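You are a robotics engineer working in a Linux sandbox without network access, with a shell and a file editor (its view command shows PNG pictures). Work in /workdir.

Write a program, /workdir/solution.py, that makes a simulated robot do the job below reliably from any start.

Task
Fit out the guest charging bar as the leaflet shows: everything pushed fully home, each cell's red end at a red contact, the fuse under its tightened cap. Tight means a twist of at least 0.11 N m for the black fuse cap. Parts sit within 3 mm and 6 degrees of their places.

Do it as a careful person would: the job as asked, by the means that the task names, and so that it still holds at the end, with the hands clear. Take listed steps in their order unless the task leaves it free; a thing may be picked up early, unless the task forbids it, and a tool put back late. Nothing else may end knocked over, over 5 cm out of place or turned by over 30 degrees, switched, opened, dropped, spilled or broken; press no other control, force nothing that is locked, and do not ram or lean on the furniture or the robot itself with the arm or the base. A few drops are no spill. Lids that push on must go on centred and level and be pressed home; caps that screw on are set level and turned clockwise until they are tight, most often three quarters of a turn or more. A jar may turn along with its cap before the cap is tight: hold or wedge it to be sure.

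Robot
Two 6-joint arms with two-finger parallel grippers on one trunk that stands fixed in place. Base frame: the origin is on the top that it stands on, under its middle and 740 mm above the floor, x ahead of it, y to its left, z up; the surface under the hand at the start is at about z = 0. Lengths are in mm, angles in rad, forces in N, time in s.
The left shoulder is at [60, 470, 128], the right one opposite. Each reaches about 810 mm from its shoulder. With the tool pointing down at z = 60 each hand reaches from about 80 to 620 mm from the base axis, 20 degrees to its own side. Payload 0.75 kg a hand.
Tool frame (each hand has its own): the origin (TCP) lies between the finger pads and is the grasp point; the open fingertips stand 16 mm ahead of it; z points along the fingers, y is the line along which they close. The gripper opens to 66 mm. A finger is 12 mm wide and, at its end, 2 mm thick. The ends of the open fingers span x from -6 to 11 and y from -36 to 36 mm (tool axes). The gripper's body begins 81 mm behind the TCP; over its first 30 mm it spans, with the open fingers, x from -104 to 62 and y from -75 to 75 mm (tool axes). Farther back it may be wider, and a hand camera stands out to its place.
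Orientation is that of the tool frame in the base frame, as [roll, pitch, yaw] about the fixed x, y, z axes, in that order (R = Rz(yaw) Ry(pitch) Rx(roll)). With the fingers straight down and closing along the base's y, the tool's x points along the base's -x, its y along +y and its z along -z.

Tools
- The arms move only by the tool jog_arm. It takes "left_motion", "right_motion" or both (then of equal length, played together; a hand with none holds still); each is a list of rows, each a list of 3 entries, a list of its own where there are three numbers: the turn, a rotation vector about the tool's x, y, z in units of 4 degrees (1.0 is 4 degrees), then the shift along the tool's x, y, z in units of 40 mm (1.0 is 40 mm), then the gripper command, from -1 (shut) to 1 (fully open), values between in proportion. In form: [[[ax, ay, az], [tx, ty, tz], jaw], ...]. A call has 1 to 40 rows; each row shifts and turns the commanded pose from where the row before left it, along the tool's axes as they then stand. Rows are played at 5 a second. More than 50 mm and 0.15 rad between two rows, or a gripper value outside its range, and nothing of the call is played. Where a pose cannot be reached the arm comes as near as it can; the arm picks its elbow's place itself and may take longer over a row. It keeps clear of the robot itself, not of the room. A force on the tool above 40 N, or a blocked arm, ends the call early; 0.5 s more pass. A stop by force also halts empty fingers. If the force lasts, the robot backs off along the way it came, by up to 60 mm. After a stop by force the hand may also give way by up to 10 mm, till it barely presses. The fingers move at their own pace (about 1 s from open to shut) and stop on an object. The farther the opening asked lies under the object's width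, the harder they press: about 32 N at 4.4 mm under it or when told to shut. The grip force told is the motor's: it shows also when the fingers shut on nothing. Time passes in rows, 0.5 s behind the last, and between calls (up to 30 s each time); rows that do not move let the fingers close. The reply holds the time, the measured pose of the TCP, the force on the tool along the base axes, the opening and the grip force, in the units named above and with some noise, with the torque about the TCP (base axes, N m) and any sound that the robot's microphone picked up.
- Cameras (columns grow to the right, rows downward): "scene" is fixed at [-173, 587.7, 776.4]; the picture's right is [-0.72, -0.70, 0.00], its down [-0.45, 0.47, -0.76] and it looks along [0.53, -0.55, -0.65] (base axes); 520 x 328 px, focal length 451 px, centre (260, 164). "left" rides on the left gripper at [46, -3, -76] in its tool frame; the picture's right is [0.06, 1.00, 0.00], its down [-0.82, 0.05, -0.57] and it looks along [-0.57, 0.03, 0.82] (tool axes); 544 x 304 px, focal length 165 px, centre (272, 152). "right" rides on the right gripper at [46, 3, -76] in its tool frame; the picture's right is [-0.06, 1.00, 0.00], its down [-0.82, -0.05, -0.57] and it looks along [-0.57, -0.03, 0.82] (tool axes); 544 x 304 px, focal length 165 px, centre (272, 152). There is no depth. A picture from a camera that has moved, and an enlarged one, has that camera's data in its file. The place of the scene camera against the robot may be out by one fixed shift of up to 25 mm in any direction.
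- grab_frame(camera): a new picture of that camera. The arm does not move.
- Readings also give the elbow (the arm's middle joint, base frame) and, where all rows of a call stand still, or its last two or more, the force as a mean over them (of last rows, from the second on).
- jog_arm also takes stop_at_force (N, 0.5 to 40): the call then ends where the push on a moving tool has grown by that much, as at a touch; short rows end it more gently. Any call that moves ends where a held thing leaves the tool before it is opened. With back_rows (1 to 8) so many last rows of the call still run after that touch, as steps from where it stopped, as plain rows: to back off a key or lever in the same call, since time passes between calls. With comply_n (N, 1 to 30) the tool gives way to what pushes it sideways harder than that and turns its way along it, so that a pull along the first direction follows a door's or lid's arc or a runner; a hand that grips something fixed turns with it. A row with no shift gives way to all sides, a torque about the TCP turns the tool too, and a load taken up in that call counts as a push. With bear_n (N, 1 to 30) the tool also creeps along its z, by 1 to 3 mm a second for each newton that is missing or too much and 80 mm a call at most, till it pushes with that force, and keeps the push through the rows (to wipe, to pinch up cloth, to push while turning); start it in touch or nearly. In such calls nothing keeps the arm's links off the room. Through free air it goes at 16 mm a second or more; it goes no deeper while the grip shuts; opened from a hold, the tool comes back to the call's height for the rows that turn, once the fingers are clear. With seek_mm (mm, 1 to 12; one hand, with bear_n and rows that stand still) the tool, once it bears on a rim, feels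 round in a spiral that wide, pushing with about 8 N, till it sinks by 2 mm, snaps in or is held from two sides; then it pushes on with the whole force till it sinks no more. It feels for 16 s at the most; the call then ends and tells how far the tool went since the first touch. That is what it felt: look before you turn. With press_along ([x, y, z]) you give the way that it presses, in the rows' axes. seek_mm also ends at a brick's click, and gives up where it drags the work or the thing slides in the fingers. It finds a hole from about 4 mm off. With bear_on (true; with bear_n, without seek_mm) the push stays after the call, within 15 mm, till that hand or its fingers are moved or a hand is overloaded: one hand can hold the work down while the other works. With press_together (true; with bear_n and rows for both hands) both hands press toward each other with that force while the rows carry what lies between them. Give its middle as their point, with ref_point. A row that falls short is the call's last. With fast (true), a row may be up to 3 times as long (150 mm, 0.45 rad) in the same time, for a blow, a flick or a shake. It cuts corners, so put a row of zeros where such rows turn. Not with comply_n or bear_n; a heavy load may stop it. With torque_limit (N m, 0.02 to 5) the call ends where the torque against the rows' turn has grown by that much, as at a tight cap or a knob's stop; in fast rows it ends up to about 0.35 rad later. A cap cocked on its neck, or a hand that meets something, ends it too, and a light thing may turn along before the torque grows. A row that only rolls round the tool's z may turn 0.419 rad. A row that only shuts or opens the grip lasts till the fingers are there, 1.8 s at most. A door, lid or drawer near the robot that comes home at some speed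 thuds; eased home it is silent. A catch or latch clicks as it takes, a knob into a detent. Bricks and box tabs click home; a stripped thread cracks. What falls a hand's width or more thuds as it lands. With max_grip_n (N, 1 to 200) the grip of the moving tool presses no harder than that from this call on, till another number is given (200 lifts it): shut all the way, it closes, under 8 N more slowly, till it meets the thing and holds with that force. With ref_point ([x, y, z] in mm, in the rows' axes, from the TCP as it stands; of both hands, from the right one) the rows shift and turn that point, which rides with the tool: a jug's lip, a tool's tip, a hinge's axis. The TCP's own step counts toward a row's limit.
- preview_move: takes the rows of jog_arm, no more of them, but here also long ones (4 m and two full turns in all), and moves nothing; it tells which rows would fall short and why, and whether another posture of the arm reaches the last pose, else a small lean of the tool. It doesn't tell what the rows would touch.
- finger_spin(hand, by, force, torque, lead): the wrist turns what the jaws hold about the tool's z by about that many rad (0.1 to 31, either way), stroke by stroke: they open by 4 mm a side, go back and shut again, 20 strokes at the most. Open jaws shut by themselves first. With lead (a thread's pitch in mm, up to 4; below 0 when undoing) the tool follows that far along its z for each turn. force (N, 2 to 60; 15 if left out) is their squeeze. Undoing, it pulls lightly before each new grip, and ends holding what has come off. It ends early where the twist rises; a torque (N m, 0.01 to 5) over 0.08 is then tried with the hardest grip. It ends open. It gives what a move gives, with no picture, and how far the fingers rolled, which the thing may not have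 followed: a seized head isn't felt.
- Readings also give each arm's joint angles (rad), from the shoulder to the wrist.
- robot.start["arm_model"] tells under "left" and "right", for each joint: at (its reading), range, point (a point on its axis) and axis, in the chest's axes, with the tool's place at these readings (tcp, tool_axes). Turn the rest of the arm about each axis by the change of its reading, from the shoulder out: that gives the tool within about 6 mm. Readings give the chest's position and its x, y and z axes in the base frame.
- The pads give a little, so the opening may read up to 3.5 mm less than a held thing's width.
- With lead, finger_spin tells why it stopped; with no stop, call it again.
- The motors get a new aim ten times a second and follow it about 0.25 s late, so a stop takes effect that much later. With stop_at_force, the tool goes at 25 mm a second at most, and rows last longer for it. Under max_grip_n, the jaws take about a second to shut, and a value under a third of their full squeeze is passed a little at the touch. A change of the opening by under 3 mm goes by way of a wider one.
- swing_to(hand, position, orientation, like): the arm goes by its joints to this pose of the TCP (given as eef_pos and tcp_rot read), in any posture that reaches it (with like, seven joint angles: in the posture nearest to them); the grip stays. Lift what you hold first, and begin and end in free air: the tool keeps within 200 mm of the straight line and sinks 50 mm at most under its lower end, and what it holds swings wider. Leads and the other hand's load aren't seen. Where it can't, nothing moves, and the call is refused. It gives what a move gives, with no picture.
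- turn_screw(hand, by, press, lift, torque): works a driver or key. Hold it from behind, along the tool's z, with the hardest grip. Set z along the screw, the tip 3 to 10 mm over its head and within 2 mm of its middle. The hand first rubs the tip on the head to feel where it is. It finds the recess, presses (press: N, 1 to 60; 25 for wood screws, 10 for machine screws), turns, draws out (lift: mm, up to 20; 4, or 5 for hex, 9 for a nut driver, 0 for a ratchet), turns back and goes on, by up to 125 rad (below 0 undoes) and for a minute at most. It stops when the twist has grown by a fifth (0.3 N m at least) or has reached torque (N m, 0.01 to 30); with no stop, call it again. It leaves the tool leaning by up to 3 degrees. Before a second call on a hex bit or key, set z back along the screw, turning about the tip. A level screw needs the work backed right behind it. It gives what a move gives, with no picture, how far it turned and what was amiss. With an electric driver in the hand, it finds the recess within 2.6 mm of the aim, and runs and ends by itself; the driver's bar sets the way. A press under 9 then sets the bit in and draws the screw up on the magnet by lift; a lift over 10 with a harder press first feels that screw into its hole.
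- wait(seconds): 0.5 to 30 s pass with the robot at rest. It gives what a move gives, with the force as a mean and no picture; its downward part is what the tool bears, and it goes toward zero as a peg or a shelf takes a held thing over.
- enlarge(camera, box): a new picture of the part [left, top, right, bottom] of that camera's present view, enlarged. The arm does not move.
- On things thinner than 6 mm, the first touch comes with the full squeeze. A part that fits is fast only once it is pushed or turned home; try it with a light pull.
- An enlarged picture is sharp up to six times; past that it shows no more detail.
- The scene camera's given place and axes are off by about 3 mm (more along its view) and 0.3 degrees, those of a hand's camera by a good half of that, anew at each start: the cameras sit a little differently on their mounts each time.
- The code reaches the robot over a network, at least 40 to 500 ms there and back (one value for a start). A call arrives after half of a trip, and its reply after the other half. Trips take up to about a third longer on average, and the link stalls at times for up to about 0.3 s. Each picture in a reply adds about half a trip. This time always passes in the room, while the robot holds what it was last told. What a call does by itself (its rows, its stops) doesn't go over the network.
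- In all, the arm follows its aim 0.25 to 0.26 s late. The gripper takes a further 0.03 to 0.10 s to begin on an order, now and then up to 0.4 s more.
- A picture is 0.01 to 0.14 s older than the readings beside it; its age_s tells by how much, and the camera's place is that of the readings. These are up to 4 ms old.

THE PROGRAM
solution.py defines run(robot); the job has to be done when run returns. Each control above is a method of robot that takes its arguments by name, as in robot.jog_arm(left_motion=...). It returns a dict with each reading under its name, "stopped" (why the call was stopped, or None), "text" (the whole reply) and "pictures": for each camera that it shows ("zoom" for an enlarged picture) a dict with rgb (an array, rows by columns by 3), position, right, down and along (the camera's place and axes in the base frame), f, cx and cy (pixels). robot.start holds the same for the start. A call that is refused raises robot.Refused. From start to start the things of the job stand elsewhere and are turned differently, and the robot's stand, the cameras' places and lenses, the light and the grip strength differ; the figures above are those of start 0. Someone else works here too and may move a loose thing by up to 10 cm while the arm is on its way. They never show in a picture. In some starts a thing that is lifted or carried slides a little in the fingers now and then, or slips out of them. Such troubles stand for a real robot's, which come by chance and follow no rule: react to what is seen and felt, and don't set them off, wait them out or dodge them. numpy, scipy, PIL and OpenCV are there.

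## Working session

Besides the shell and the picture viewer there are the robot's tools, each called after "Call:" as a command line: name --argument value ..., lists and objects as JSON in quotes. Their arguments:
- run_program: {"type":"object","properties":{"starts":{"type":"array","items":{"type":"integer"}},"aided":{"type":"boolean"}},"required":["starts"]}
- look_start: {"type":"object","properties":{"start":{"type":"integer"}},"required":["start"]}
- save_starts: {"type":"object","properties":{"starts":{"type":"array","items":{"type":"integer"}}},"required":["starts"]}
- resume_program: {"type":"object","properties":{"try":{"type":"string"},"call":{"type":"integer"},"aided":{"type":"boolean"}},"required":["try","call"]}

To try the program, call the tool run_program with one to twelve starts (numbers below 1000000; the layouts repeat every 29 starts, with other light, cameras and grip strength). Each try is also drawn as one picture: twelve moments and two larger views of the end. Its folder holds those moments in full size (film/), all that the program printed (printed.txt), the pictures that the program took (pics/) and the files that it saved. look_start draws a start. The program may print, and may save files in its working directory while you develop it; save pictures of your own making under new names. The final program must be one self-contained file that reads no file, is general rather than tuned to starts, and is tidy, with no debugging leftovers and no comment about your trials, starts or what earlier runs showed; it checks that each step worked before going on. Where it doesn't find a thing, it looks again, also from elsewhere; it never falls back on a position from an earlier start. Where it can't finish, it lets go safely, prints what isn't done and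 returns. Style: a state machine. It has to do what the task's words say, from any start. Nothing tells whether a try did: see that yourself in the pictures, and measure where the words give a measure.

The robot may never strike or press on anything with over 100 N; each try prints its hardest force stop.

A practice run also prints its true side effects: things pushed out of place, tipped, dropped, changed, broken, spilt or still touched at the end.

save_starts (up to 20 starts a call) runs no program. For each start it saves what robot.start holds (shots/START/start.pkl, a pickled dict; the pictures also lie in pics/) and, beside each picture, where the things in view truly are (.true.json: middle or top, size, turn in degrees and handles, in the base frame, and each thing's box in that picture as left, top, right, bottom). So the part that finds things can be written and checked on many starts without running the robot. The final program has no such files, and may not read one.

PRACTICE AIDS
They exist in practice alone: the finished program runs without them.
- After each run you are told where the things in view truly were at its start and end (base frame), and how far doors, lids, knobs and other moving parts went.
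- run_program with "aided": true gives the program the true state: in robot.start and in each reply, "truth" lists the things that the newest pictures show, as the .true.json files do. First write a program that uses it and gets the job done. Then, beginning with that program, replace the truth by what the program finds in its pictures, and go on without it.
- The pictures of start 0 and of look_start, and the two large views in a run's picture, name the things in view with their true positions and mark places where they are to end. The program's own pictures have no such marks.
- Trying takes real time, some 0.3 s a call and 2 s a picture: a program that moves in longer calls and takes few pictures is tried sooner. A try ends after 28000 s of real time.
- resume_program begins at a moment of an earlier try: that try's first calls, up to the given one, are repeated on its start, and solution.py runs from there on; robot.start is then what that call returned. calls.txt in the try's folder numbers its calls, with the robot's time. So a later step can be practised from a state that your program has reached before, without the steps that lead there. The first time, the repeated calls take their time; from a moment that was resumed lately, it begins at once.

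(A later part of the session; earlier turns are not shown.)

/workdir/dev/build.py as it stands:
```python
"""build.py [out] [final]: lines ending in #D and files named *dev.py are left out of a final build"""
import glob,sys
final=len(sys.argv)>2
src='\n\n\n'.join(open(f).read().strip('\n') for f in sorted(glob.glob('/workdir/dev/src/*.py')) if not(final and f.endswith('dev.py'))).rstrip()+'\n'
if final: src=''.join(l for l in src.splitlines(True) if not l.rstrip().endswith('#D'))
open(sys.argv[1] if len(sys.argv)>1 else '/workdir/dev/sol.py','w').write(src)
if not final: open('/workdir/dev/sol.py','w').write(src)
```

Call:
run_program --starts '[330,333,334,335,336,337,338,339,340,341,344,345]'

```text
start 330: the program ran to its end; ended at 811 s after 436 calls; force stops 0; side effects: none; picture: runs/037_start330/film.png
truly, at the start (base frame, mm): ceramic fuse middle [378.0, -195.0, 20.0], turned 90.0 degrees; white usb charger middle [389.0, 292.0, 13.0], turned -87.0 degrees; black usb charger middle [348.0, 125.0, 35.0], turned 90.0 degrees; red travel adaptor middle [348.0, 50.0, 29.0], turned 90.0 degrees; silver battery charger middle [348.0, -40.0, 34.0], turned 90.0 degrees; green blanking plug middle [383.0, -316.0, 19.0], turned -55.0 degrees; yellow night light middle [297.0, 228.0, 30.0], turned 128.0 degrees; teal mini fan middle [416.0, 85.0, 55.0], turned 90.0 degrees; blue flat-pin charger middle [416.0, 5.0, 31.0], turned 90.0 degrees; purple cell middle [390.0, -135.0, 35.0], turned -90.0 degrees; purple cell middle [428.0, -135.0, 35.0], turned 90.0 degrees; black fuse cap middle [395.0, -248.0, 13.0], turned -5.0 degrees; plug block middle [378.0, 10.0, 18.0], turned -90.0 degrees; charging bar leaflet middle [563.0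, 30.0, 133.0], turned -90.0 degrees; thumb screw middle [312.0, 363.0, 19.0], turned 90.0 degrees; thumb screw middle [268.0, 363.0, 19.0], turned 90.0 degrees
truly, at the end (base frame, mm): ceramic fuse middle [230.0, -222.0, 45.0], turned -166.0 degrees; white usb charger middle [230.0, 194.0, 51.0], turned 90.0 degrees; black usb charger middle [230.0, 106.0, 51.0], turned 90.0 degrees; red travel adaptor middle [230.0, 18.0, 45.0], turned 90.0 degrees; silver battery charger middle [230.0, -70.0, 50.0], turned 90.0 degrees; green blanking plug middle [230.0, -158.0, 40.0], turned 90.0 degrees; yellow night light middle [230.0, 194.0, 101.0], turned 89.0 degrees; teal mini fan middle [229.0, 107.0, 111.0], turned 89.0 degrees; blue flat-pin charger middle [230.0, 19.0, 75.0], turned 90.0 degrees; purple cell middle [217.0, -70.0, 73.0], turned 90.0 degrees; purple cell middle [242.0, -70.0, 73.0], turned 90.0 degrees; black fuse cap middle [230.0, -222.0, 53.0], turned 140.0 degrees; circuit board middle [266.0, 409.0, 24.0], turned -90.0 degrees; yellow fuse middle [316.0, 409.0, 23.0], turned -90.0 degrees; blue disc middle [240.0, -420.0, 16.0], turned -70.0 degrees; thumb screw middle [268.0, 363.0, 19.0], turned 90.0 degrees
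The bar is fitted out.

start 333: the program ran to its end; ended at 858 s after 451 calls; force stops 0; side effects: none; picture: runs/037_start333/film.png
truly, at the start (base frame, mm): ceramic fuse middle [378.0, -245.0, 20.0], turned 90.0 degrees; white usb charger middle [295.0, 40.0, 28.0], turned 90.0 degrees; black usb charger middle [299.0, 114.0, 34.0], turned 44.0 degrees; red travel adaptor middle [348.0, 0.0, 29.0], turned 90.0 degrees; silver battery charger middle [348.0, -90.0, 34.0], turned 90.0 degrees; green blanking plug middle [442.0, -330.0, 19.0], turned 26.0 degrees; yellow night light middle [430.0, 218.0, 11.0], turned 21.0 degrees; teal mini fan middle [416.0, 35.0, 55.0], turned 90.0 degrees; blue flat-pin charger middle [373.0, 255.0, 23.0], turned 106.0 degrees; purple cell middle [390.0, -185.0, 35.0], turned -90.0 degrees; purple cell middle [428.0, -185.0, 35.0], turned 90.0 degrees; black fuse cap middle [334.0, -314.0, 13.0], turned -34.0 degrees; plug block middle [378.0, -40.0, 18.0], turned -90.0 degrees; charging bar leaflet middle [563.0, -54.0, 133.0], turned -89.0 degrees; thumb screw middle [312.0, 313.0, 19.0], turned 90.0 degrees; thumb screw middle [268.0, 313.0, 19.0], turned 90.0 degrees
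truly, at the end (base frame, mm): ceramic fuse middle [230.0, -272.0, 45.0], turned -15.0 degrees; white usb charger middle [230.0, 144.0, 51.0], turned -90.0 degrees; black usb charger middle [230.0, 56.0, 51.0], turned 90.0 degrees; red travel adaptor middle [230.0, -32.0, 45.0], turned -90.0 degrees; silver battery charger middle [230.0, -120.0, 50.0], turned 90.0 degrees; green blanking plug middle [230.0, -208.0, 40.0], turned 90.0 degrees; yellow night light middle [231.0, 144.0, 101.0], turned -91.0 degrees; teal mini fan middle [230.0, 55.0, 111.0], turned 90.0 degrees; blue flat-pin charger middle [230.0, -32.0, 75.0], turned 90.0 degrees; purple cell middle [242.0, -120.0, 73.0], turned 90.0 degrees; purple cell middle [217.0, -120.0, 73.0], turned 90.0 degrees; black fuse cap middle [230.0, -272.0, 53.0], turned 132.0 degrees; blue disc middle [240.0, -470.0, 16.0], turned -70.0 degrees; circuit board middle [266.0, 359.0, 24.0], turned -90.0 degrees; battery case middle [245.0, 580.0, 11.0], turned -90.0 degrees; yellow fuse middle [316.0, 359.0, 23.0], turned -90.0 degrees
green blanking plug, approach: it is no longer there
green blanking plug, search: it was not where it had been
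The bar is fitted out.

start 334: the program ran to its end; ended at 1048 s after 477 calls; force stops 0; side effects: none; picture: runs/037_start334/film.png
truly, at the start (base frame, mm): white usb charger middle [347.0, 60.0, 32.0], turned -67.0 degrees; black usb charger middle [398.0, 125.0, 35.0], turned 90.0 degrees; red travel adaptor middle [480.0, 268.0, 24.0], turned -160.0 degrees; silver battery charger middle [398.0, -40.0, 34.0], turned 90.0 degrees; green blanking plug middle [345.0, -146.0, 21.0], turned -172.0 degrees; yellow night light middle [395.0, 271.0, 30.0], turned -105.0 degrees; teal mini fan middle [466.0, 85.0, 55.0], turned 90.0 degrees; blue flat-pin charger middle [466.0, 5.0, 31.0], turned 90.0 degrees; purple cell middle [440.0, -154.0, 35.0], turned 83.0 degrees; purple cell middle [478.0, -135.0, 35.0], turned 90.0 degrees; black fuse cap middle [354.0, -326.0, 13.0], turned 16.0 degrees; plug block middle [428.0, 10.0, 18.0], turned -90.0 degrees; thumb screw middle [318.0, 363.0, 19.0], turned 90.0 degrees; thumb screw middle [362.0, 363.0, 19.0], turned 90.0 degrees; charging bar leaflet middle [619.0, -77.0, 133.0], turned -88.0 degrees; small parts block middle [330.0, 395.0, 10.0], turned -90.0 degrees
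truly, at the end (base frame, mm): white usb charger middle [280.0, 194.0, 51.0], turned -90.0 degrees; black usb charger middle [280.0, 106.0, 51.0], turned 90.0 degrees; red travel adaptor middle [280.0, 18.0, 45.0], turned 90.0 degrees; silver battery charger middle [280.0, -70.0, 50.0], turned 90.0 degrees; green blanking plug middle [280.0, -158.0, 40.0], turned -90.0 degrees; yellow night light middle [280.0, 195.0, 101.0], turned 91.0 degrees; teal mini fan middle [280.0, 106.0, 111.0], turned 89.0 degrees; blue flat-pin charger middle [280.0, 18.0, 75.0], turned 90.0 degrees; purple cell middle [267.0, -70.0, 73.0], turned 90.0 degrees; purple cell middle [292.0, -70.0, 73.0], turned 90.0 degrees; black fuse cap middle [280.0, -222.0, 53.0], turned -3.0 degrees; circuit board middle [316.0, 409.0, 24.0], turned -90.0 degrees; blue disc middle [290.0, -420.0, 16.0], turned -70.0 degrees; thumb screw middle [318.0, 363.0, 19.0], turned 90.0 degrees; yellow fuse middle [366.0, 409.0, 23.0], turned -90.0 degrees; small parts block middle [330.0, 395.0, 10.0], turned -90.0 degrees
The bar is fitted out.

start 335: the program ran to its end; ended at 940 s after 540 calls; force stops 0; side effects: none; picture: runs/037_start335/film.png
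truly, at the start (base frame, mm): ceramic fuse middle [428.0, -195.0, 20.0], turned 90.0 degrees; white usb charger middle [398.0, 200.0, 35.0], turned 90.0 degrees; black usb charger middle [406.0, 296.0, 13.0], turned 156.0 degrees; red travel adaptor middle [398.0, 50.0, 29.0], turned 90.0 degrees; silver battery charger middle [398.0, -40.0, 34.0], turned 90.0 degrees; green blanking plug middle [500.0, -260.0, 19.0], turned -165.0 degrees; yellow night light middle [338.0, -62.0, 30.0], turned -169.0 degrees; teal mini fan middle [466.0, 85.0, 55.0], turned 90.0 degrees; blue flat-pin charger middle [518.0, 98.0, 21.0], turned -180.0 degrees; purple cell middle [439.0, -135.0, 35.0], turned -90.0 degrees; purple cell middle [477.0, -135.0, 35.0], turned 90.0 degrees; black fuse cap middle [287.0, -328.0, 13.0], turned 39.0 degrees; plug block middle [428.0, 10.0, 18.0], turned -90.0 degrees; yellow disc middle [420.0, -420.0, 13.0], turned -70.0 degrees; blue disc middle [290.0, -420.0, 16.0], turned -70.0 degrees; charging bar leaflet middle [629.0, -10.0, 133.0], turned -90.0 degrees
truly, at the end (base frame, mm): ceramic fuse middle [280.0, -222.0, 45.0], turned -14.0 degrees; white usb charger middle [280.0, 194.0, 51.0], turned -90.0 degrees; black usb charger middle [280.0, 106.0, 51.0], turned 90.0 degrees; red travel adaptor middle [280.0, 18.0, 45.0], turned -90.0 degrees; silver battery charger middle [280.0, -70.0, 50.0], turned 90.0 degrees; green blanking plug middle [280.0, -158.0, 40.0], turned -90.0 degrees; yellow night light middle [280.0, 194.0, 101.0], turned -91.0 degrees; teal mini fan middle [280.0, 106.0, 111.0], turned 90.0 degrees; blue flat-pin charger middle [280.0, 18.0, 75.0], turned 90.0 degrees; purple cell middle [292.0, -70.0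, 73.0], turned 90.0 degrees; purple cell middle [267.0, -70.0, 73.0], turned 90.0 degrees; black fuse cap middle [280.0, -222.0, 53.0], turned -20.0 degrees; circuit board middle [316.0, 409.0, 24.0], turned -90.0 degrees; blue disc middle [290.0, -420.0, 16.0], turned -70.0 degrees; winder foot middle [300.0, -590.0, 58.0], turned -90.0 degrees; thumb screw middle [318.0, 363.0, 19.0], turned 90.0 degrees
solution.py:2016: UserWarning: Gimbal lock detected. Setting third angle to zero since it is not possible to uniquely determine all angles.
  state = getattr(self, state.name.lower())()
The bar is fitted out.

start 336: the program ran to its end; ended at 921 s after 498 calls; force stops 0; side effects: none; picture: runs/037_start336/film.png
truly, at the start (base frame, mm): white usb charger middle [525.0, 231.0, 13.0], turned 16.0 degrees; black usb charger middle [347.0, 86.0, 34.0], turned 8.0 degrees; red travel adaptor middle [461.0, 278.0, 24.0], turned -11.0 degrees; silver battery charger middle [398.0, -40.0, 34.0], turned 90.0 degrees; green blanking plug middle [398.0, -130.0, 24.0], turned 90.0 degrees; yellow night light middle [522.0, 174.0, 24.0], turned 179.0 degrees; teal mini fan middle [466.0, 85.0, 55.0], turned 90.0 degrees; blue flat-pin charger middle [515.0, -43.0, 17.0], turned 90.0 degrees; purple cell middle [439.0, -135.0, 35.0], turned -90.0 degrees; purple cell middle [477.0, -135.0, 35.0], turned 90.0 degrees; black fuse cap middle [447.0, -273.0, 13.0], turned 39.0 degrees; plug block middle [428.0, 10.0, 18.0], turned -90.0 degrees; thumb screw middle [318.0, 363.0, 19.0], turned 90.0 degrees; thumb screw middle [362.0, 363.0, 19.0], turned 90.0 degrees; circuit board middle [316.0, 409.0, 24.0], turned -90.0 degrees; small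 parts block middle [330.0, 395.0, 10.0], turned -90.0 degrees
truly, at the end (base frame, mm): white usb charger middle [280.0, 194.0, 51.0], turned -90.0 degrees; black usb charger middle [280.0, 106.0, 51.0], turned 90.0 degrees; red travel adaptor middle [280.0, 18.0, 45.0], turned -90.0 degrees; silver battery charger middle [280.0, -70.0, 50.0], turned 90.0 degrees; green blanking plug middle [280.0, -158.0, 40.0], turned -90.0 degrees; yellow night light middle [280.0, 194.0, 101.0], turned 92.0 degrees; teal mini fan middle [280.0, 106.0, 111.0], turned 89.0 degrees; blue flat-pin charger middle [280.0, 18.0, 75.0], turned 91.0 degrees; purple cell middle [292.0, -70.0, 73.0], turned 90.0 degrees; purple cell middle [268.0, -70.0, 73.0], turned 90.0 degrees; black fuse cap middle [280.0, -222.0, 53.0], turned -51.0 degrees; circuit board middle [316.0, 409.0, 24.0], turned -90.0 degrees; blue disc middle [290.0, -420.0, 16.0], turned -70.0 degrees; thumb screw middle [318.0, 363.0, 19.0], turned 90.0 degrees; yellow fuse middle [366.0, 409.0, 23.0], turned -90.0 degrees; winder foot middle [300.0, -590.0, 58.0], turned -90.0 degrees
The bar is fitted out.

start 337: the program ran to its end; ended at 1023 s after 504 calls; force stops 0; side effects: none; picture: runs/037_start337/film.png
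truly, at the start (base frame, mm): ceramic fuse middle [428.0, -295.0, 20.0], turned 90.0 degrees; white usb charger middle [431.0, 214.0, 13.0], turned -156.0 degrees; black usb charger middle [344.0, 136.0, 25.0], turned -90.0 degrees; red travel adaptor middle [351.0, 32.0, 27.0], turned -109.0 degrees; silver battery charger middle [398.0, -140.0, 34.0], turned 90.0 degrees; green blanking plug middle [436.0, -420.0, 19.0], turned -161.0 degrees; yellow night light middle [499.0, 185.0, 11.0], turned -174.0 degrees; teal mini fan middle [466.0, -15.0, 55.0], turned 90.0 degrees; blue flat-pin charger middle [347.0, -295.0, 25.0], turned -90.0 degrees; purple cell middle [439.0, -235.0, 35.0], turned -90.0 degrees; purple cell middle [477.0, -235.0, 35.0], turned 90.0 degrees; black fuse cap middle [376.0, -416.0, 13.0], turned -11.0 degrees; thumb screw middle [362.0, 263.0, 19.0], turned 90.0 degrees; plug block middle [428.0, -90.0, 18.0], turned -90.0 degrees; thumb screw middle [318.0, 263.0, 19.0], turned 90.0 degrees; small parts block middle [330.0, 295.0, 10.0], turned -90.0 degrees
truly, at the end (base frame, mm): ceramic fuse middle [280.0, -322.0, 45.0], turned -80.0 degrees; white usb charger middle [280.0, 94.0, 51.0], turned 90.0 degrees; black usb charger middle [280.0, 6.0, 51.0], turned 90.0 degrees; red travel adaptor middle [280.0, -82.0, 45.0], turned 90.0 degrees; silver battery charger middle [280.0, -170.0, 50.0], turned 90.0 degrees; green blanking plug middle [280.0, -258.0, 40.0], turned -90.0 degrees; yellow night light middle [281.0, 94.0, 101.0], turned 87.0 degrees; teal mini fan middle [281.0, 6.0, 111.0], turned 91.0 degrees; blue flat-pin charger middle [280.0, -83.0, 75.0], turned 90.0 degrees; purple cell middle [268.0, -170.0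, 73.0], turned 90.0 degrees; purple cell middle [293.0, -170.0, 73.0], turned 90.0 degrees; black fuse cap middle [280.0, -322.0, 53.0], turned -79.0 degrees; blue disc middle [290.0, -520.0, 16.0], turned -70.0 degrees; battery case middle [295.0, 530.0, 11.0], turned -90.0 degrees; circuit board middle [316.0, 309.0, 24.0], turned -90.0 degrees; yellow disc middle [420.0, -520.0, 13.0], turned -70.0 degrees
The bar is fitted out.

start 338: the program ran to its end; ended at 1010 s after 526 calls; force stops 0; side effects: none; picture: runs/037_start338/film.png
truly, at the start (base frame, mm): ceramic fuse middle [428.0, -245.0, 20.0], turned 90.0 degrees; white usb charger middle [432.0, 250.0, 13.0], turned -177.0 degrees; black usb charger middle [549.0, 205.0, 13.0], turned 58.0 degrees; red travel adaptor middle [398.0, 0.0, 29.0], turned 90.0 degrees; silver battery charger middle [398.0, -90.0, 34.0], turned 90.0 degrees; green blanking plug middle [398.0, -180.0, 24.0], turned 90.0 degrees; yellow night light middle [339.0, 35.0, 30.0], turned 132.0 degrees; teal mini fan middle [466.0, 35.0, 55.0], turned 90.0 degrees; blue flat-pin charger middle [497.0, -351.0, 23.0], turned 100.0 degrees; purple cell middle [439.0, -185.0, 35.0], turned -90.0 degrees; purple cell middle [477.0, -185.0, 35.0], turned 90.0 degrees; black fuse cap middle [410.0, -375.0, 13.0], turned -75.0 degrees; plug block middle [428.0, -40.0, 18.0], turned -90.0 degrees; charging bar leaflet middle [623.0, -67.0, 133.0], turned -88.0 degrees; thumb screw middle [362.0, 313.0, 19.0], turned 90.0 degrees; thumb screw middle [318.0, 313.0, 19.0], turned 90.0 degrees
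truly, at the end (base frame, mm): ceramic fuse middle [280.0, -272.0, 45.0], turned -29.0 degrees; white usb charger middle [280.0, 144.0, 51.0], turned 90.0 degrees; black usb charger middle [280.0, 56.0, 51.0], turned 90.0 degrees; red travel adaptor middle [280.0, -32.0, 45.0], turned 90.0 degrees; silver battery charger middle [280.0, -120.0, 50.0], turned 90.0 degrees; green blanking plug middle [280.0, -208.0, 41.0], turned 90.0 degrees; yellow night light middle [280.0, 145.0, 101.0], turned -89.0 degrees; teal mini fan middle [280.0, 57.0, 111.0], turned 89.0 degrees; blue flat-pin charger middle [280.0, -32.0, 76.0], turned -89.0 degrees; purple cell middle [267.0, -120.0, 73.0], turned 90.0 degrees; purple cell middle [292.0, -120.0, 73.0], turned 90.0 degrees; black fuse cap middle [280.0, -272.0, 53.0], turned -162.0 degrees; blue disc middle [290.0, -470.0, 16.0], turned -70.0 degrees; battery case middle [295.0, 580.0, 11.0], turned -90.0 degrees; circuit board middle [316.0, 359.0, 24.0], turned -90.0 degrees; yellow fuse middle [366.0, 359.0, 23.0], turned -90.0 degrees
red travel adaptor, grip: the fingers met something
blue flat-pin charger, search: it was not where it had been
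The bar is fitted out.

start 339: the program ran to its end; ended at 928 s after 460 calls; force stops 0; side effects: none; picture: runs/037_start339/film.png
truly, at the start (base frame, mm): ceramic fuse middle [428.0, -95.0, 20.0], turned 90.0 degrees; white usb charger middle [456.0, 380.0, 13.0], turned 131.0 degrees; black usb charger middle [348.0, 289.0, 29.0], turned 90.0 degrees; red travel adaptor middle [398.0, 150.0, 29.0], turned 90.0 degrees; silver battery charger middle [398.0, 60.0, 34.0], turned 90.0 degrees; green blanking plug middle [353.0, -209.0, 19.0], turned 168.0 degrees; yellow night light middle [466.0, 265.0, 45.0], turned 90.0 degrees; teal mini fan middle [466.0, 185.0, 55.0], turned 90.0 degrees; blue flat-pin charger middle [466.0, 105.0, 31.0], turned 90.0 degrees; purple cell middle [439.0, -35.0, 35.0], turned -90.0 degrees; purple cell middle [477.0, -35.0, 35.0], turned 90.0 degrees; black fuse cap middle [443.0, -181.0, 13.0], turned 74.0 degrees; plug block middle [428.0, 110.0, 18.0], turned -90.0 degrees; charging bar leaflet middle [616.0, 90.0, 133.0], turned -91.0 degrees; thumb screw middle [362.0, 463.0, 19.0], turned 90.0 degrees; thumb screw middle [318.0, 463.0, 19.0], turned 90.0 degrees
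truly, at the end (base frame, mm): ceramic fuse middle [280.0, -121.0, 45.0], turned 89.0 degrees; white usb charger middle [280.0, 294.0, 51.0], turned -90.0 degrees; black usb charger middle [280.0, 206.0, 51.0], turned 90.0 degrees; red travel adaptor middle [280.0, 118.0, 45.0], turned -90.0 degrees; silver battery charger middle [280.0, 30.0, 50.0], turned 90.0 degrees; green blanking plug middle [280.0, -58.0, 40.0], turned -90.0 degrees; yellow night light middle [280.0, 294.0, 101.0], turned 90.0 degrees; teal mini fan middle [280.0, 207.0, 111.0], turned 90.0 degrees; blue flat-pin charger middle [280.0, 118.0, 75.0], turned 90.0 degrees; purple cell middle [268.0, 30.0, 73.0], turned 90.0 degrees; purple cell middle [292.0, 30.0, 73.0], turned 90.0 degrees; black fuse cap middle [280.0, -122.0, 53.0], turned 38.0 degrees; thumb screw middle [318.0, 463.0, 19.0], turned 90.0 degrees; circuit board middle [316.0, 509.0, 24.0], turned -90.0 degrees; winder foot middle [300.0, -490.0, 58.0], turned -90.0 degrees; small parts block middle [330.0, 495.0, 10.0], turned -90.0 degrees
The bar is fitted out.

start 340: the program ran to its end; ended at 1275 s after 620 calls; force stops 0; side effects: none; picture: runs/037_start340/film.png
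truly, at the start (base frame, mm): white usb charger middle [345.0, 164.0, 28.0], turned -90.0 degrees; black usb charger middle [548.0, 247.0, 13.0], turned -89.0 degrees; red travel adaptor middle [428.0, 314.0, 24.0], turned 171.0 degrees; silver battery charger middle [398.0, -40.0, 34.0], turned 90.0 degrees; green blanking plug middle [391.0, -310.0, 19.0], turned 71.0 degrees; yellow night light middle [347.0, 286.0, 30.0], turned 144.0 degrees; teal mini fan middle [466.0, 85.0, 55.0], turned 90.0 degrees; blue flat-pin charger middle [546.0, -290.0, 23.0], turned -101.0 degrees; purple cell middle [439.0, -135.0, 35.0], turned -90.0 degrees; purple cell middle [477.0, -135.0, 35.0], turned 90.0 degrees; black fuse cap middle [331.0, -319.0, 13.0], turned -65.0 degrees; plug block middle [428.0, 10.0, 18.0], turned -90.0 degrees; thumb screw middle [318.0, 363.0, 19.0], turned 90.0 degrees; thumb screw middle [362.0, 363.0, 19.0], turned 90.0 degrees; small parts block middle [330.0, 395.0, 10.0], turned -90.0 degrees; circuit board middle [316.0, 409.0, 24.0], turned -90.0 degrees
truly, at the end (base frame, mm): white usb charger middle [280.0, 194.0, 51.0], turned 90.0 degrees; black usb charger middle [280.0, 106.0, 51.0], turned 90.0 degrees; red travel adaptor middle [280.0, 18.0, 45.0], turned -90.0 degrees; silver battery charger middle [280.0, -70.0, 50.0], turned 90.0 degrees; green blanking plug middle [280.0, -158.0, 40.0], turned 90.0 degrees; yellow night light middle [280.0, 195.0, 101.0], turned -89.0 degrees; teal mini fan middle [280.0, 106.0, 111.0], turned 90.0 degrees; blue flat-pin charger middle [280.0, 18.0, 75.0], turned -90.0 degrees; purple cell middle [267.0, -71.0, 73.0], turned 90.0 degrees; purple cell middle [292.0, -71.0, 73.0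], turned 90.0 degrees; black fuse cap middle [280.0, -222.0, 53.0], turned 93.0 degrees; circuit board middle [316.0, 409.0, 24.0], turned -90.0 degrees; blue disc middle [290.0, -420.0, 16.0], turned -70.0 degrees; thumb screw middle [318.0, 363.0, 19.0], turned 90.0 degrees; yellow fuse middle [366.0, 409.0, 23.0], turned -90.0 degrees; small parts block middle [330.0, 395.0, 10.0], turned -90.0 degrees
green blanking plug, search: it was not where it had been
green blanking plug, insert: it does not go in
The bar is fitted out.

start 341: the program ran to its end; ended at 1094 s after 501 calls; force stops 0; side effects: none; picture: runs/037_start341/film.png
truly, at the start (base frame, mm): white usb charger middle [345.0, 225.0, 28.0], turned 90.0 degrees; black usb charger middle [518.0, 145.0, 21.0], turned -90.0 degrees; red travel adaptor middle [398.0, 100.0, 29.0], turned 90.0 degrees; silver battery charger middle [464.0, 337.0, 29.0], turned 117.0 degrees; green blanking plug middle [342.0, -58.0, 14.0], turned -90.0 degrees; yellow night light middle [376.0, 335.0, 30.0], turned -129.0 degrees; teal mini fan middle [466.0, 135.0, 55.0], turned 90.0 degrees; blue flat-pin charger middle [348.0, -164.0, 28.0], turned 31.0 degrees; purple cell middle [440.0, -85.0, 35.0], turned -90.0 degrees; purple cell middle [478.0, -85.0, 35.0], turned 90.0 degrees; black fuse cap middle [462.0, -223.0, 13.0], turned 142.0 degrees; plug block middle [428.0, 60.0, 18.0], turned -90.0 degrees; charging bar leaflet middle [629.0, 40.0, 133.0], turned -90.0 degrees; blue disc middle [290.0, -370.0, 16.0], turned -70.0 degrees; yellow disc middle [420.0, -370.0, 13.0], turned -70.0 degrees; thumb screw middle [318.0, 413.0, 19.0], turned 90.0 degrees
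truly, at the end (base frame, mm): white usb charger middle [280.0, 244.0, 51.0], turned -90.0 degrees; black usb charger middle [280.0, 156.0, 51.0], turned -90.0 degrees; red travel adaptor middle [280.0, 68.0, 45.0], turned -90.0 degrees; silver battery charger middle [280.0, -20.0, 50.0], turned 90.0 degrees; green blanking plug middle [280.0, -108.0, 40.0], turned 90.0 degrees; yellow night light middle [280.0, 245.0, 101.0], turned 91.0 degrees; teal mini fan middle [280.0, 157.0, 111.0], turned -90.0 degrees; blue flat-pin charger middle [280.0, 68.0, 75.0], turned 91.0 degrees; purple cell middle [292.0, -20.0, 73.0], turned 90.0 degrees; purple cell middle [267.0, -20.0, 73.0], turned 90.0 degrees; black fuse cap middle [280.0, -172.0, 53.0], turned -13.0 degrees; circuit board middle [316.0, 459.0, 24.0], turned -90.0 degrees; thumb screw middle [318.0, 413.0, 19.0], turned 90.0 degrees; yellow fuse middle [366.0, 459.0, 23.0], turned -90.0 degrees; winder foot middle [300.0, -540.0, 58.0], turned -90.0 degrees; small parts block middle [330.0, 445.0, 10.0], turned -90.0 degrees
The bar is fitted out.

start 344: the program ran to its end; ended at 824 s after 456 calls; force stops 0; side effects: none; picture: runs/037_start344/film.png
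truly, at the start (base frame, mm): ceramic fuse middle [415.0, -193.0, 20.0], turned 89.0 degrees; white usb charger middle [396.0, 202.0, 35.0], turned 89.0 degrees; black usb charger middle [394.0, 127.0, 35.0], turned 89.0 degrees; red travel adaptor middle [392.0, 52.0, 29.0], turned 89.0 degrees; silver battery charger middle [389.0, -38.0, 34.0], turned 89.0 degrees; green blanking plug middle [498.0, -314.0, 19.0], turned 131.0 degrees; yellow night light middle [359.0, 280.0, 30.0], turned -130.0 degrees; teal mini fan middle [461.0, 86.0, 55.0], turned 89.0 degrees; blue flat-pin charger middle [409.0, -253.0, 23.0], turned 167.0 degrees; purple cell middle [428.0, -134.0, 35.0], turned -91.0 degrees; purple cell middle [466.0, -135.0, 35.0], turned 89.0 degrees; black fuse cap middle [314.0, -286.0, 13.0], turned -35.0 degrees; plug block middle [421.0, 12.0, 18.0], turned -91.0 degrees; thumb screw middle [318.0, 363.0, 19.0], turned 90.0 degrees; thumb screw middle [362.0, 363.0, 19.0], turned 90.0 degrees; charging bar leaflet middle [623.0, -11.0, 133.0], turned -92.0 degrees
truly, at the end (base frame, mm): ceramic fuse middle [280.0, -221.0, 45.0], turned -60.0 degrees; white usb charger middle [280.0, 194.0, 51.0], turned 90.0 degrees; black usb charger middle [280.0, 106.0, 51.0], turned -90.0 degrees; red travel adaptor middle [280.0, 18.0, 45.0], turned -90.0 degrees; silver battery charger middle [280.0, -70.0, 50.0], turned 90.0 degrees; green blanking plug middle [280.0, -158.0, 40.0], turned 90.0 degrees; yellow night light middle [280.0, 194.0, 101.0], turned 90.0 degrees; teal mini fan middle [280.0, 107.0, 111.0], turned 89.0 degrees; blue flat-pin charger middle [280.0, 18.0, 75.0], turned 90.0 degrees; purple cell middle [292.0, -70.0,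 73.0], turned 91.0 degrees; purple cell middle [268.0, -70.0, 73.0], turned 90.0 degrees; black fuse cap middle [280.0, -222.0, 53.0], turned 118.0 degrees; circuit board middle [316.0, 409.0, 24.0], turned -90.0 degrees; blue disc middle [290.0, -420.0, 16.0], turned -70.0 degrees; thumb screw middle [318.0, 363.0, 19.0], turned 90.0 degrees; yellow fuse middle [366.0, 409.0, 23.0], turned -90.0 degrees
The bar is fitted out.

start 345: the program ran to its end; ended at 964 s after 459 calls; force stops 0; side effects: none; picture: runs/037_start345/film.png
truly, at the start (base frame, mm): ceramic fuse middle [428.0, -145.0, 20.0], turned 90.0 degrees; white usb charger middle [448.0, 330.0, 13.0], turned 18.0 degrees; black usb charger middle [346.0, 282.0, 29.0], turned 95.0 degrees; red travel adaptor middle [398.0, 100.0, 29.0], turned 90.0 degrees; silver battery charger middle [398.0, 10.0, 34.0], turned 90.0 degrees; green blanking plug middle [480.0, -217.0, 19.0], turned 167.0 degrees; yellow night light middle [340.0, 90.0, 30.0], turned -116.0 degrees; teal mini fan middle [466.0, 135.0, 55.0], turned 90.0 degrees; blue flat-pin charger middle [466.0, 55.0, 31.0], turned 90.0 degrees; purple cell middle [439.0, -85.0, 35.0], turned -90.0 degrees; purple cell middle [477.0, -85.0, 35.0], turned 90.0 degrees; black fuse cap middle [412.0, -256.0, 13.0], turned -26.0 degrees; plug block middle [428.0, 60.0, 18.0], turned -90.0 degrees; blue disc middle [290.0, -370.0, 16.0], turned -70.0 degrees; yellow disc middle [420.0, -370.0, 13.0], turned -70.0 degrees; charging bar leaflet middle [628.0, 8.0, 133.0], turned -90.0 degrees
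truly, at the end (base frame, mm): ceramic fuse middle [280.0, -172.0, 45.0], turned 89.0 degrees; white usb charger middle [280.0, 244.0, 51.0], turned -90.0 degrees; black usb charger middle [280.0, 156.0, 51.0], turned -90.0 degrees; red travel adaptor middle [280.0, 68.0, 45.0], turned 90.0 degrees; silver battery charger middle [280.0, -20.0, 50.0], turned 90.0 degrees; green blanking plug middle [280.0, -108.0, 40.0], turned 90.0 degrees; yellow night light middle [280.0, 244.0, 101.0], turned 90.0 degrees; teal mini fan middle [280.0, 156.0, 111.0], turned 89.0 degrees; blue flat-pin charger middle [280.0, 68.0, 75.0], turned 90.0 degrees; purple cell middle [292.0, -21.0, 74.0], turned 90.0 degrees; purple cell middle [267.0, -21.0, 74.0], turned 90.0 degrees; black fuse cap middle [280.0, -172.0, 53.0], turned 116.0 degrees; circuit board middle [316.0, 459.0, 24.0], turned -90.0 degrees; thumb screw middle [318.0, 413.0, 19.0], turned 90.0 degrees; winder foot middle [300.0, -540.0, 58.0], turned -90.0 degrees; yellow fuse middle [366.0, 459.0, 23.0], turned -90.0 degrees
fuse cap, search: it was not where it had been
The bar is fitted out.
```

```bash
cd /workdir/dev; python3 build.py /workdir/solution.py final; python3 lint.py /workdir/solution.py; wc /workdir/solution.py; grep -n "#D\|open(\|print(" /workdir/solution.py | head -40
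```

```text
  2346  14501 117319 /workdir/solution.py
1954:                print(f"{self.part.name}, {state.name.lower()}: {trouble}"[:110])
1958:        print("Not done: " + ", ".join(left) if left else "The bar is fitted out.")
```

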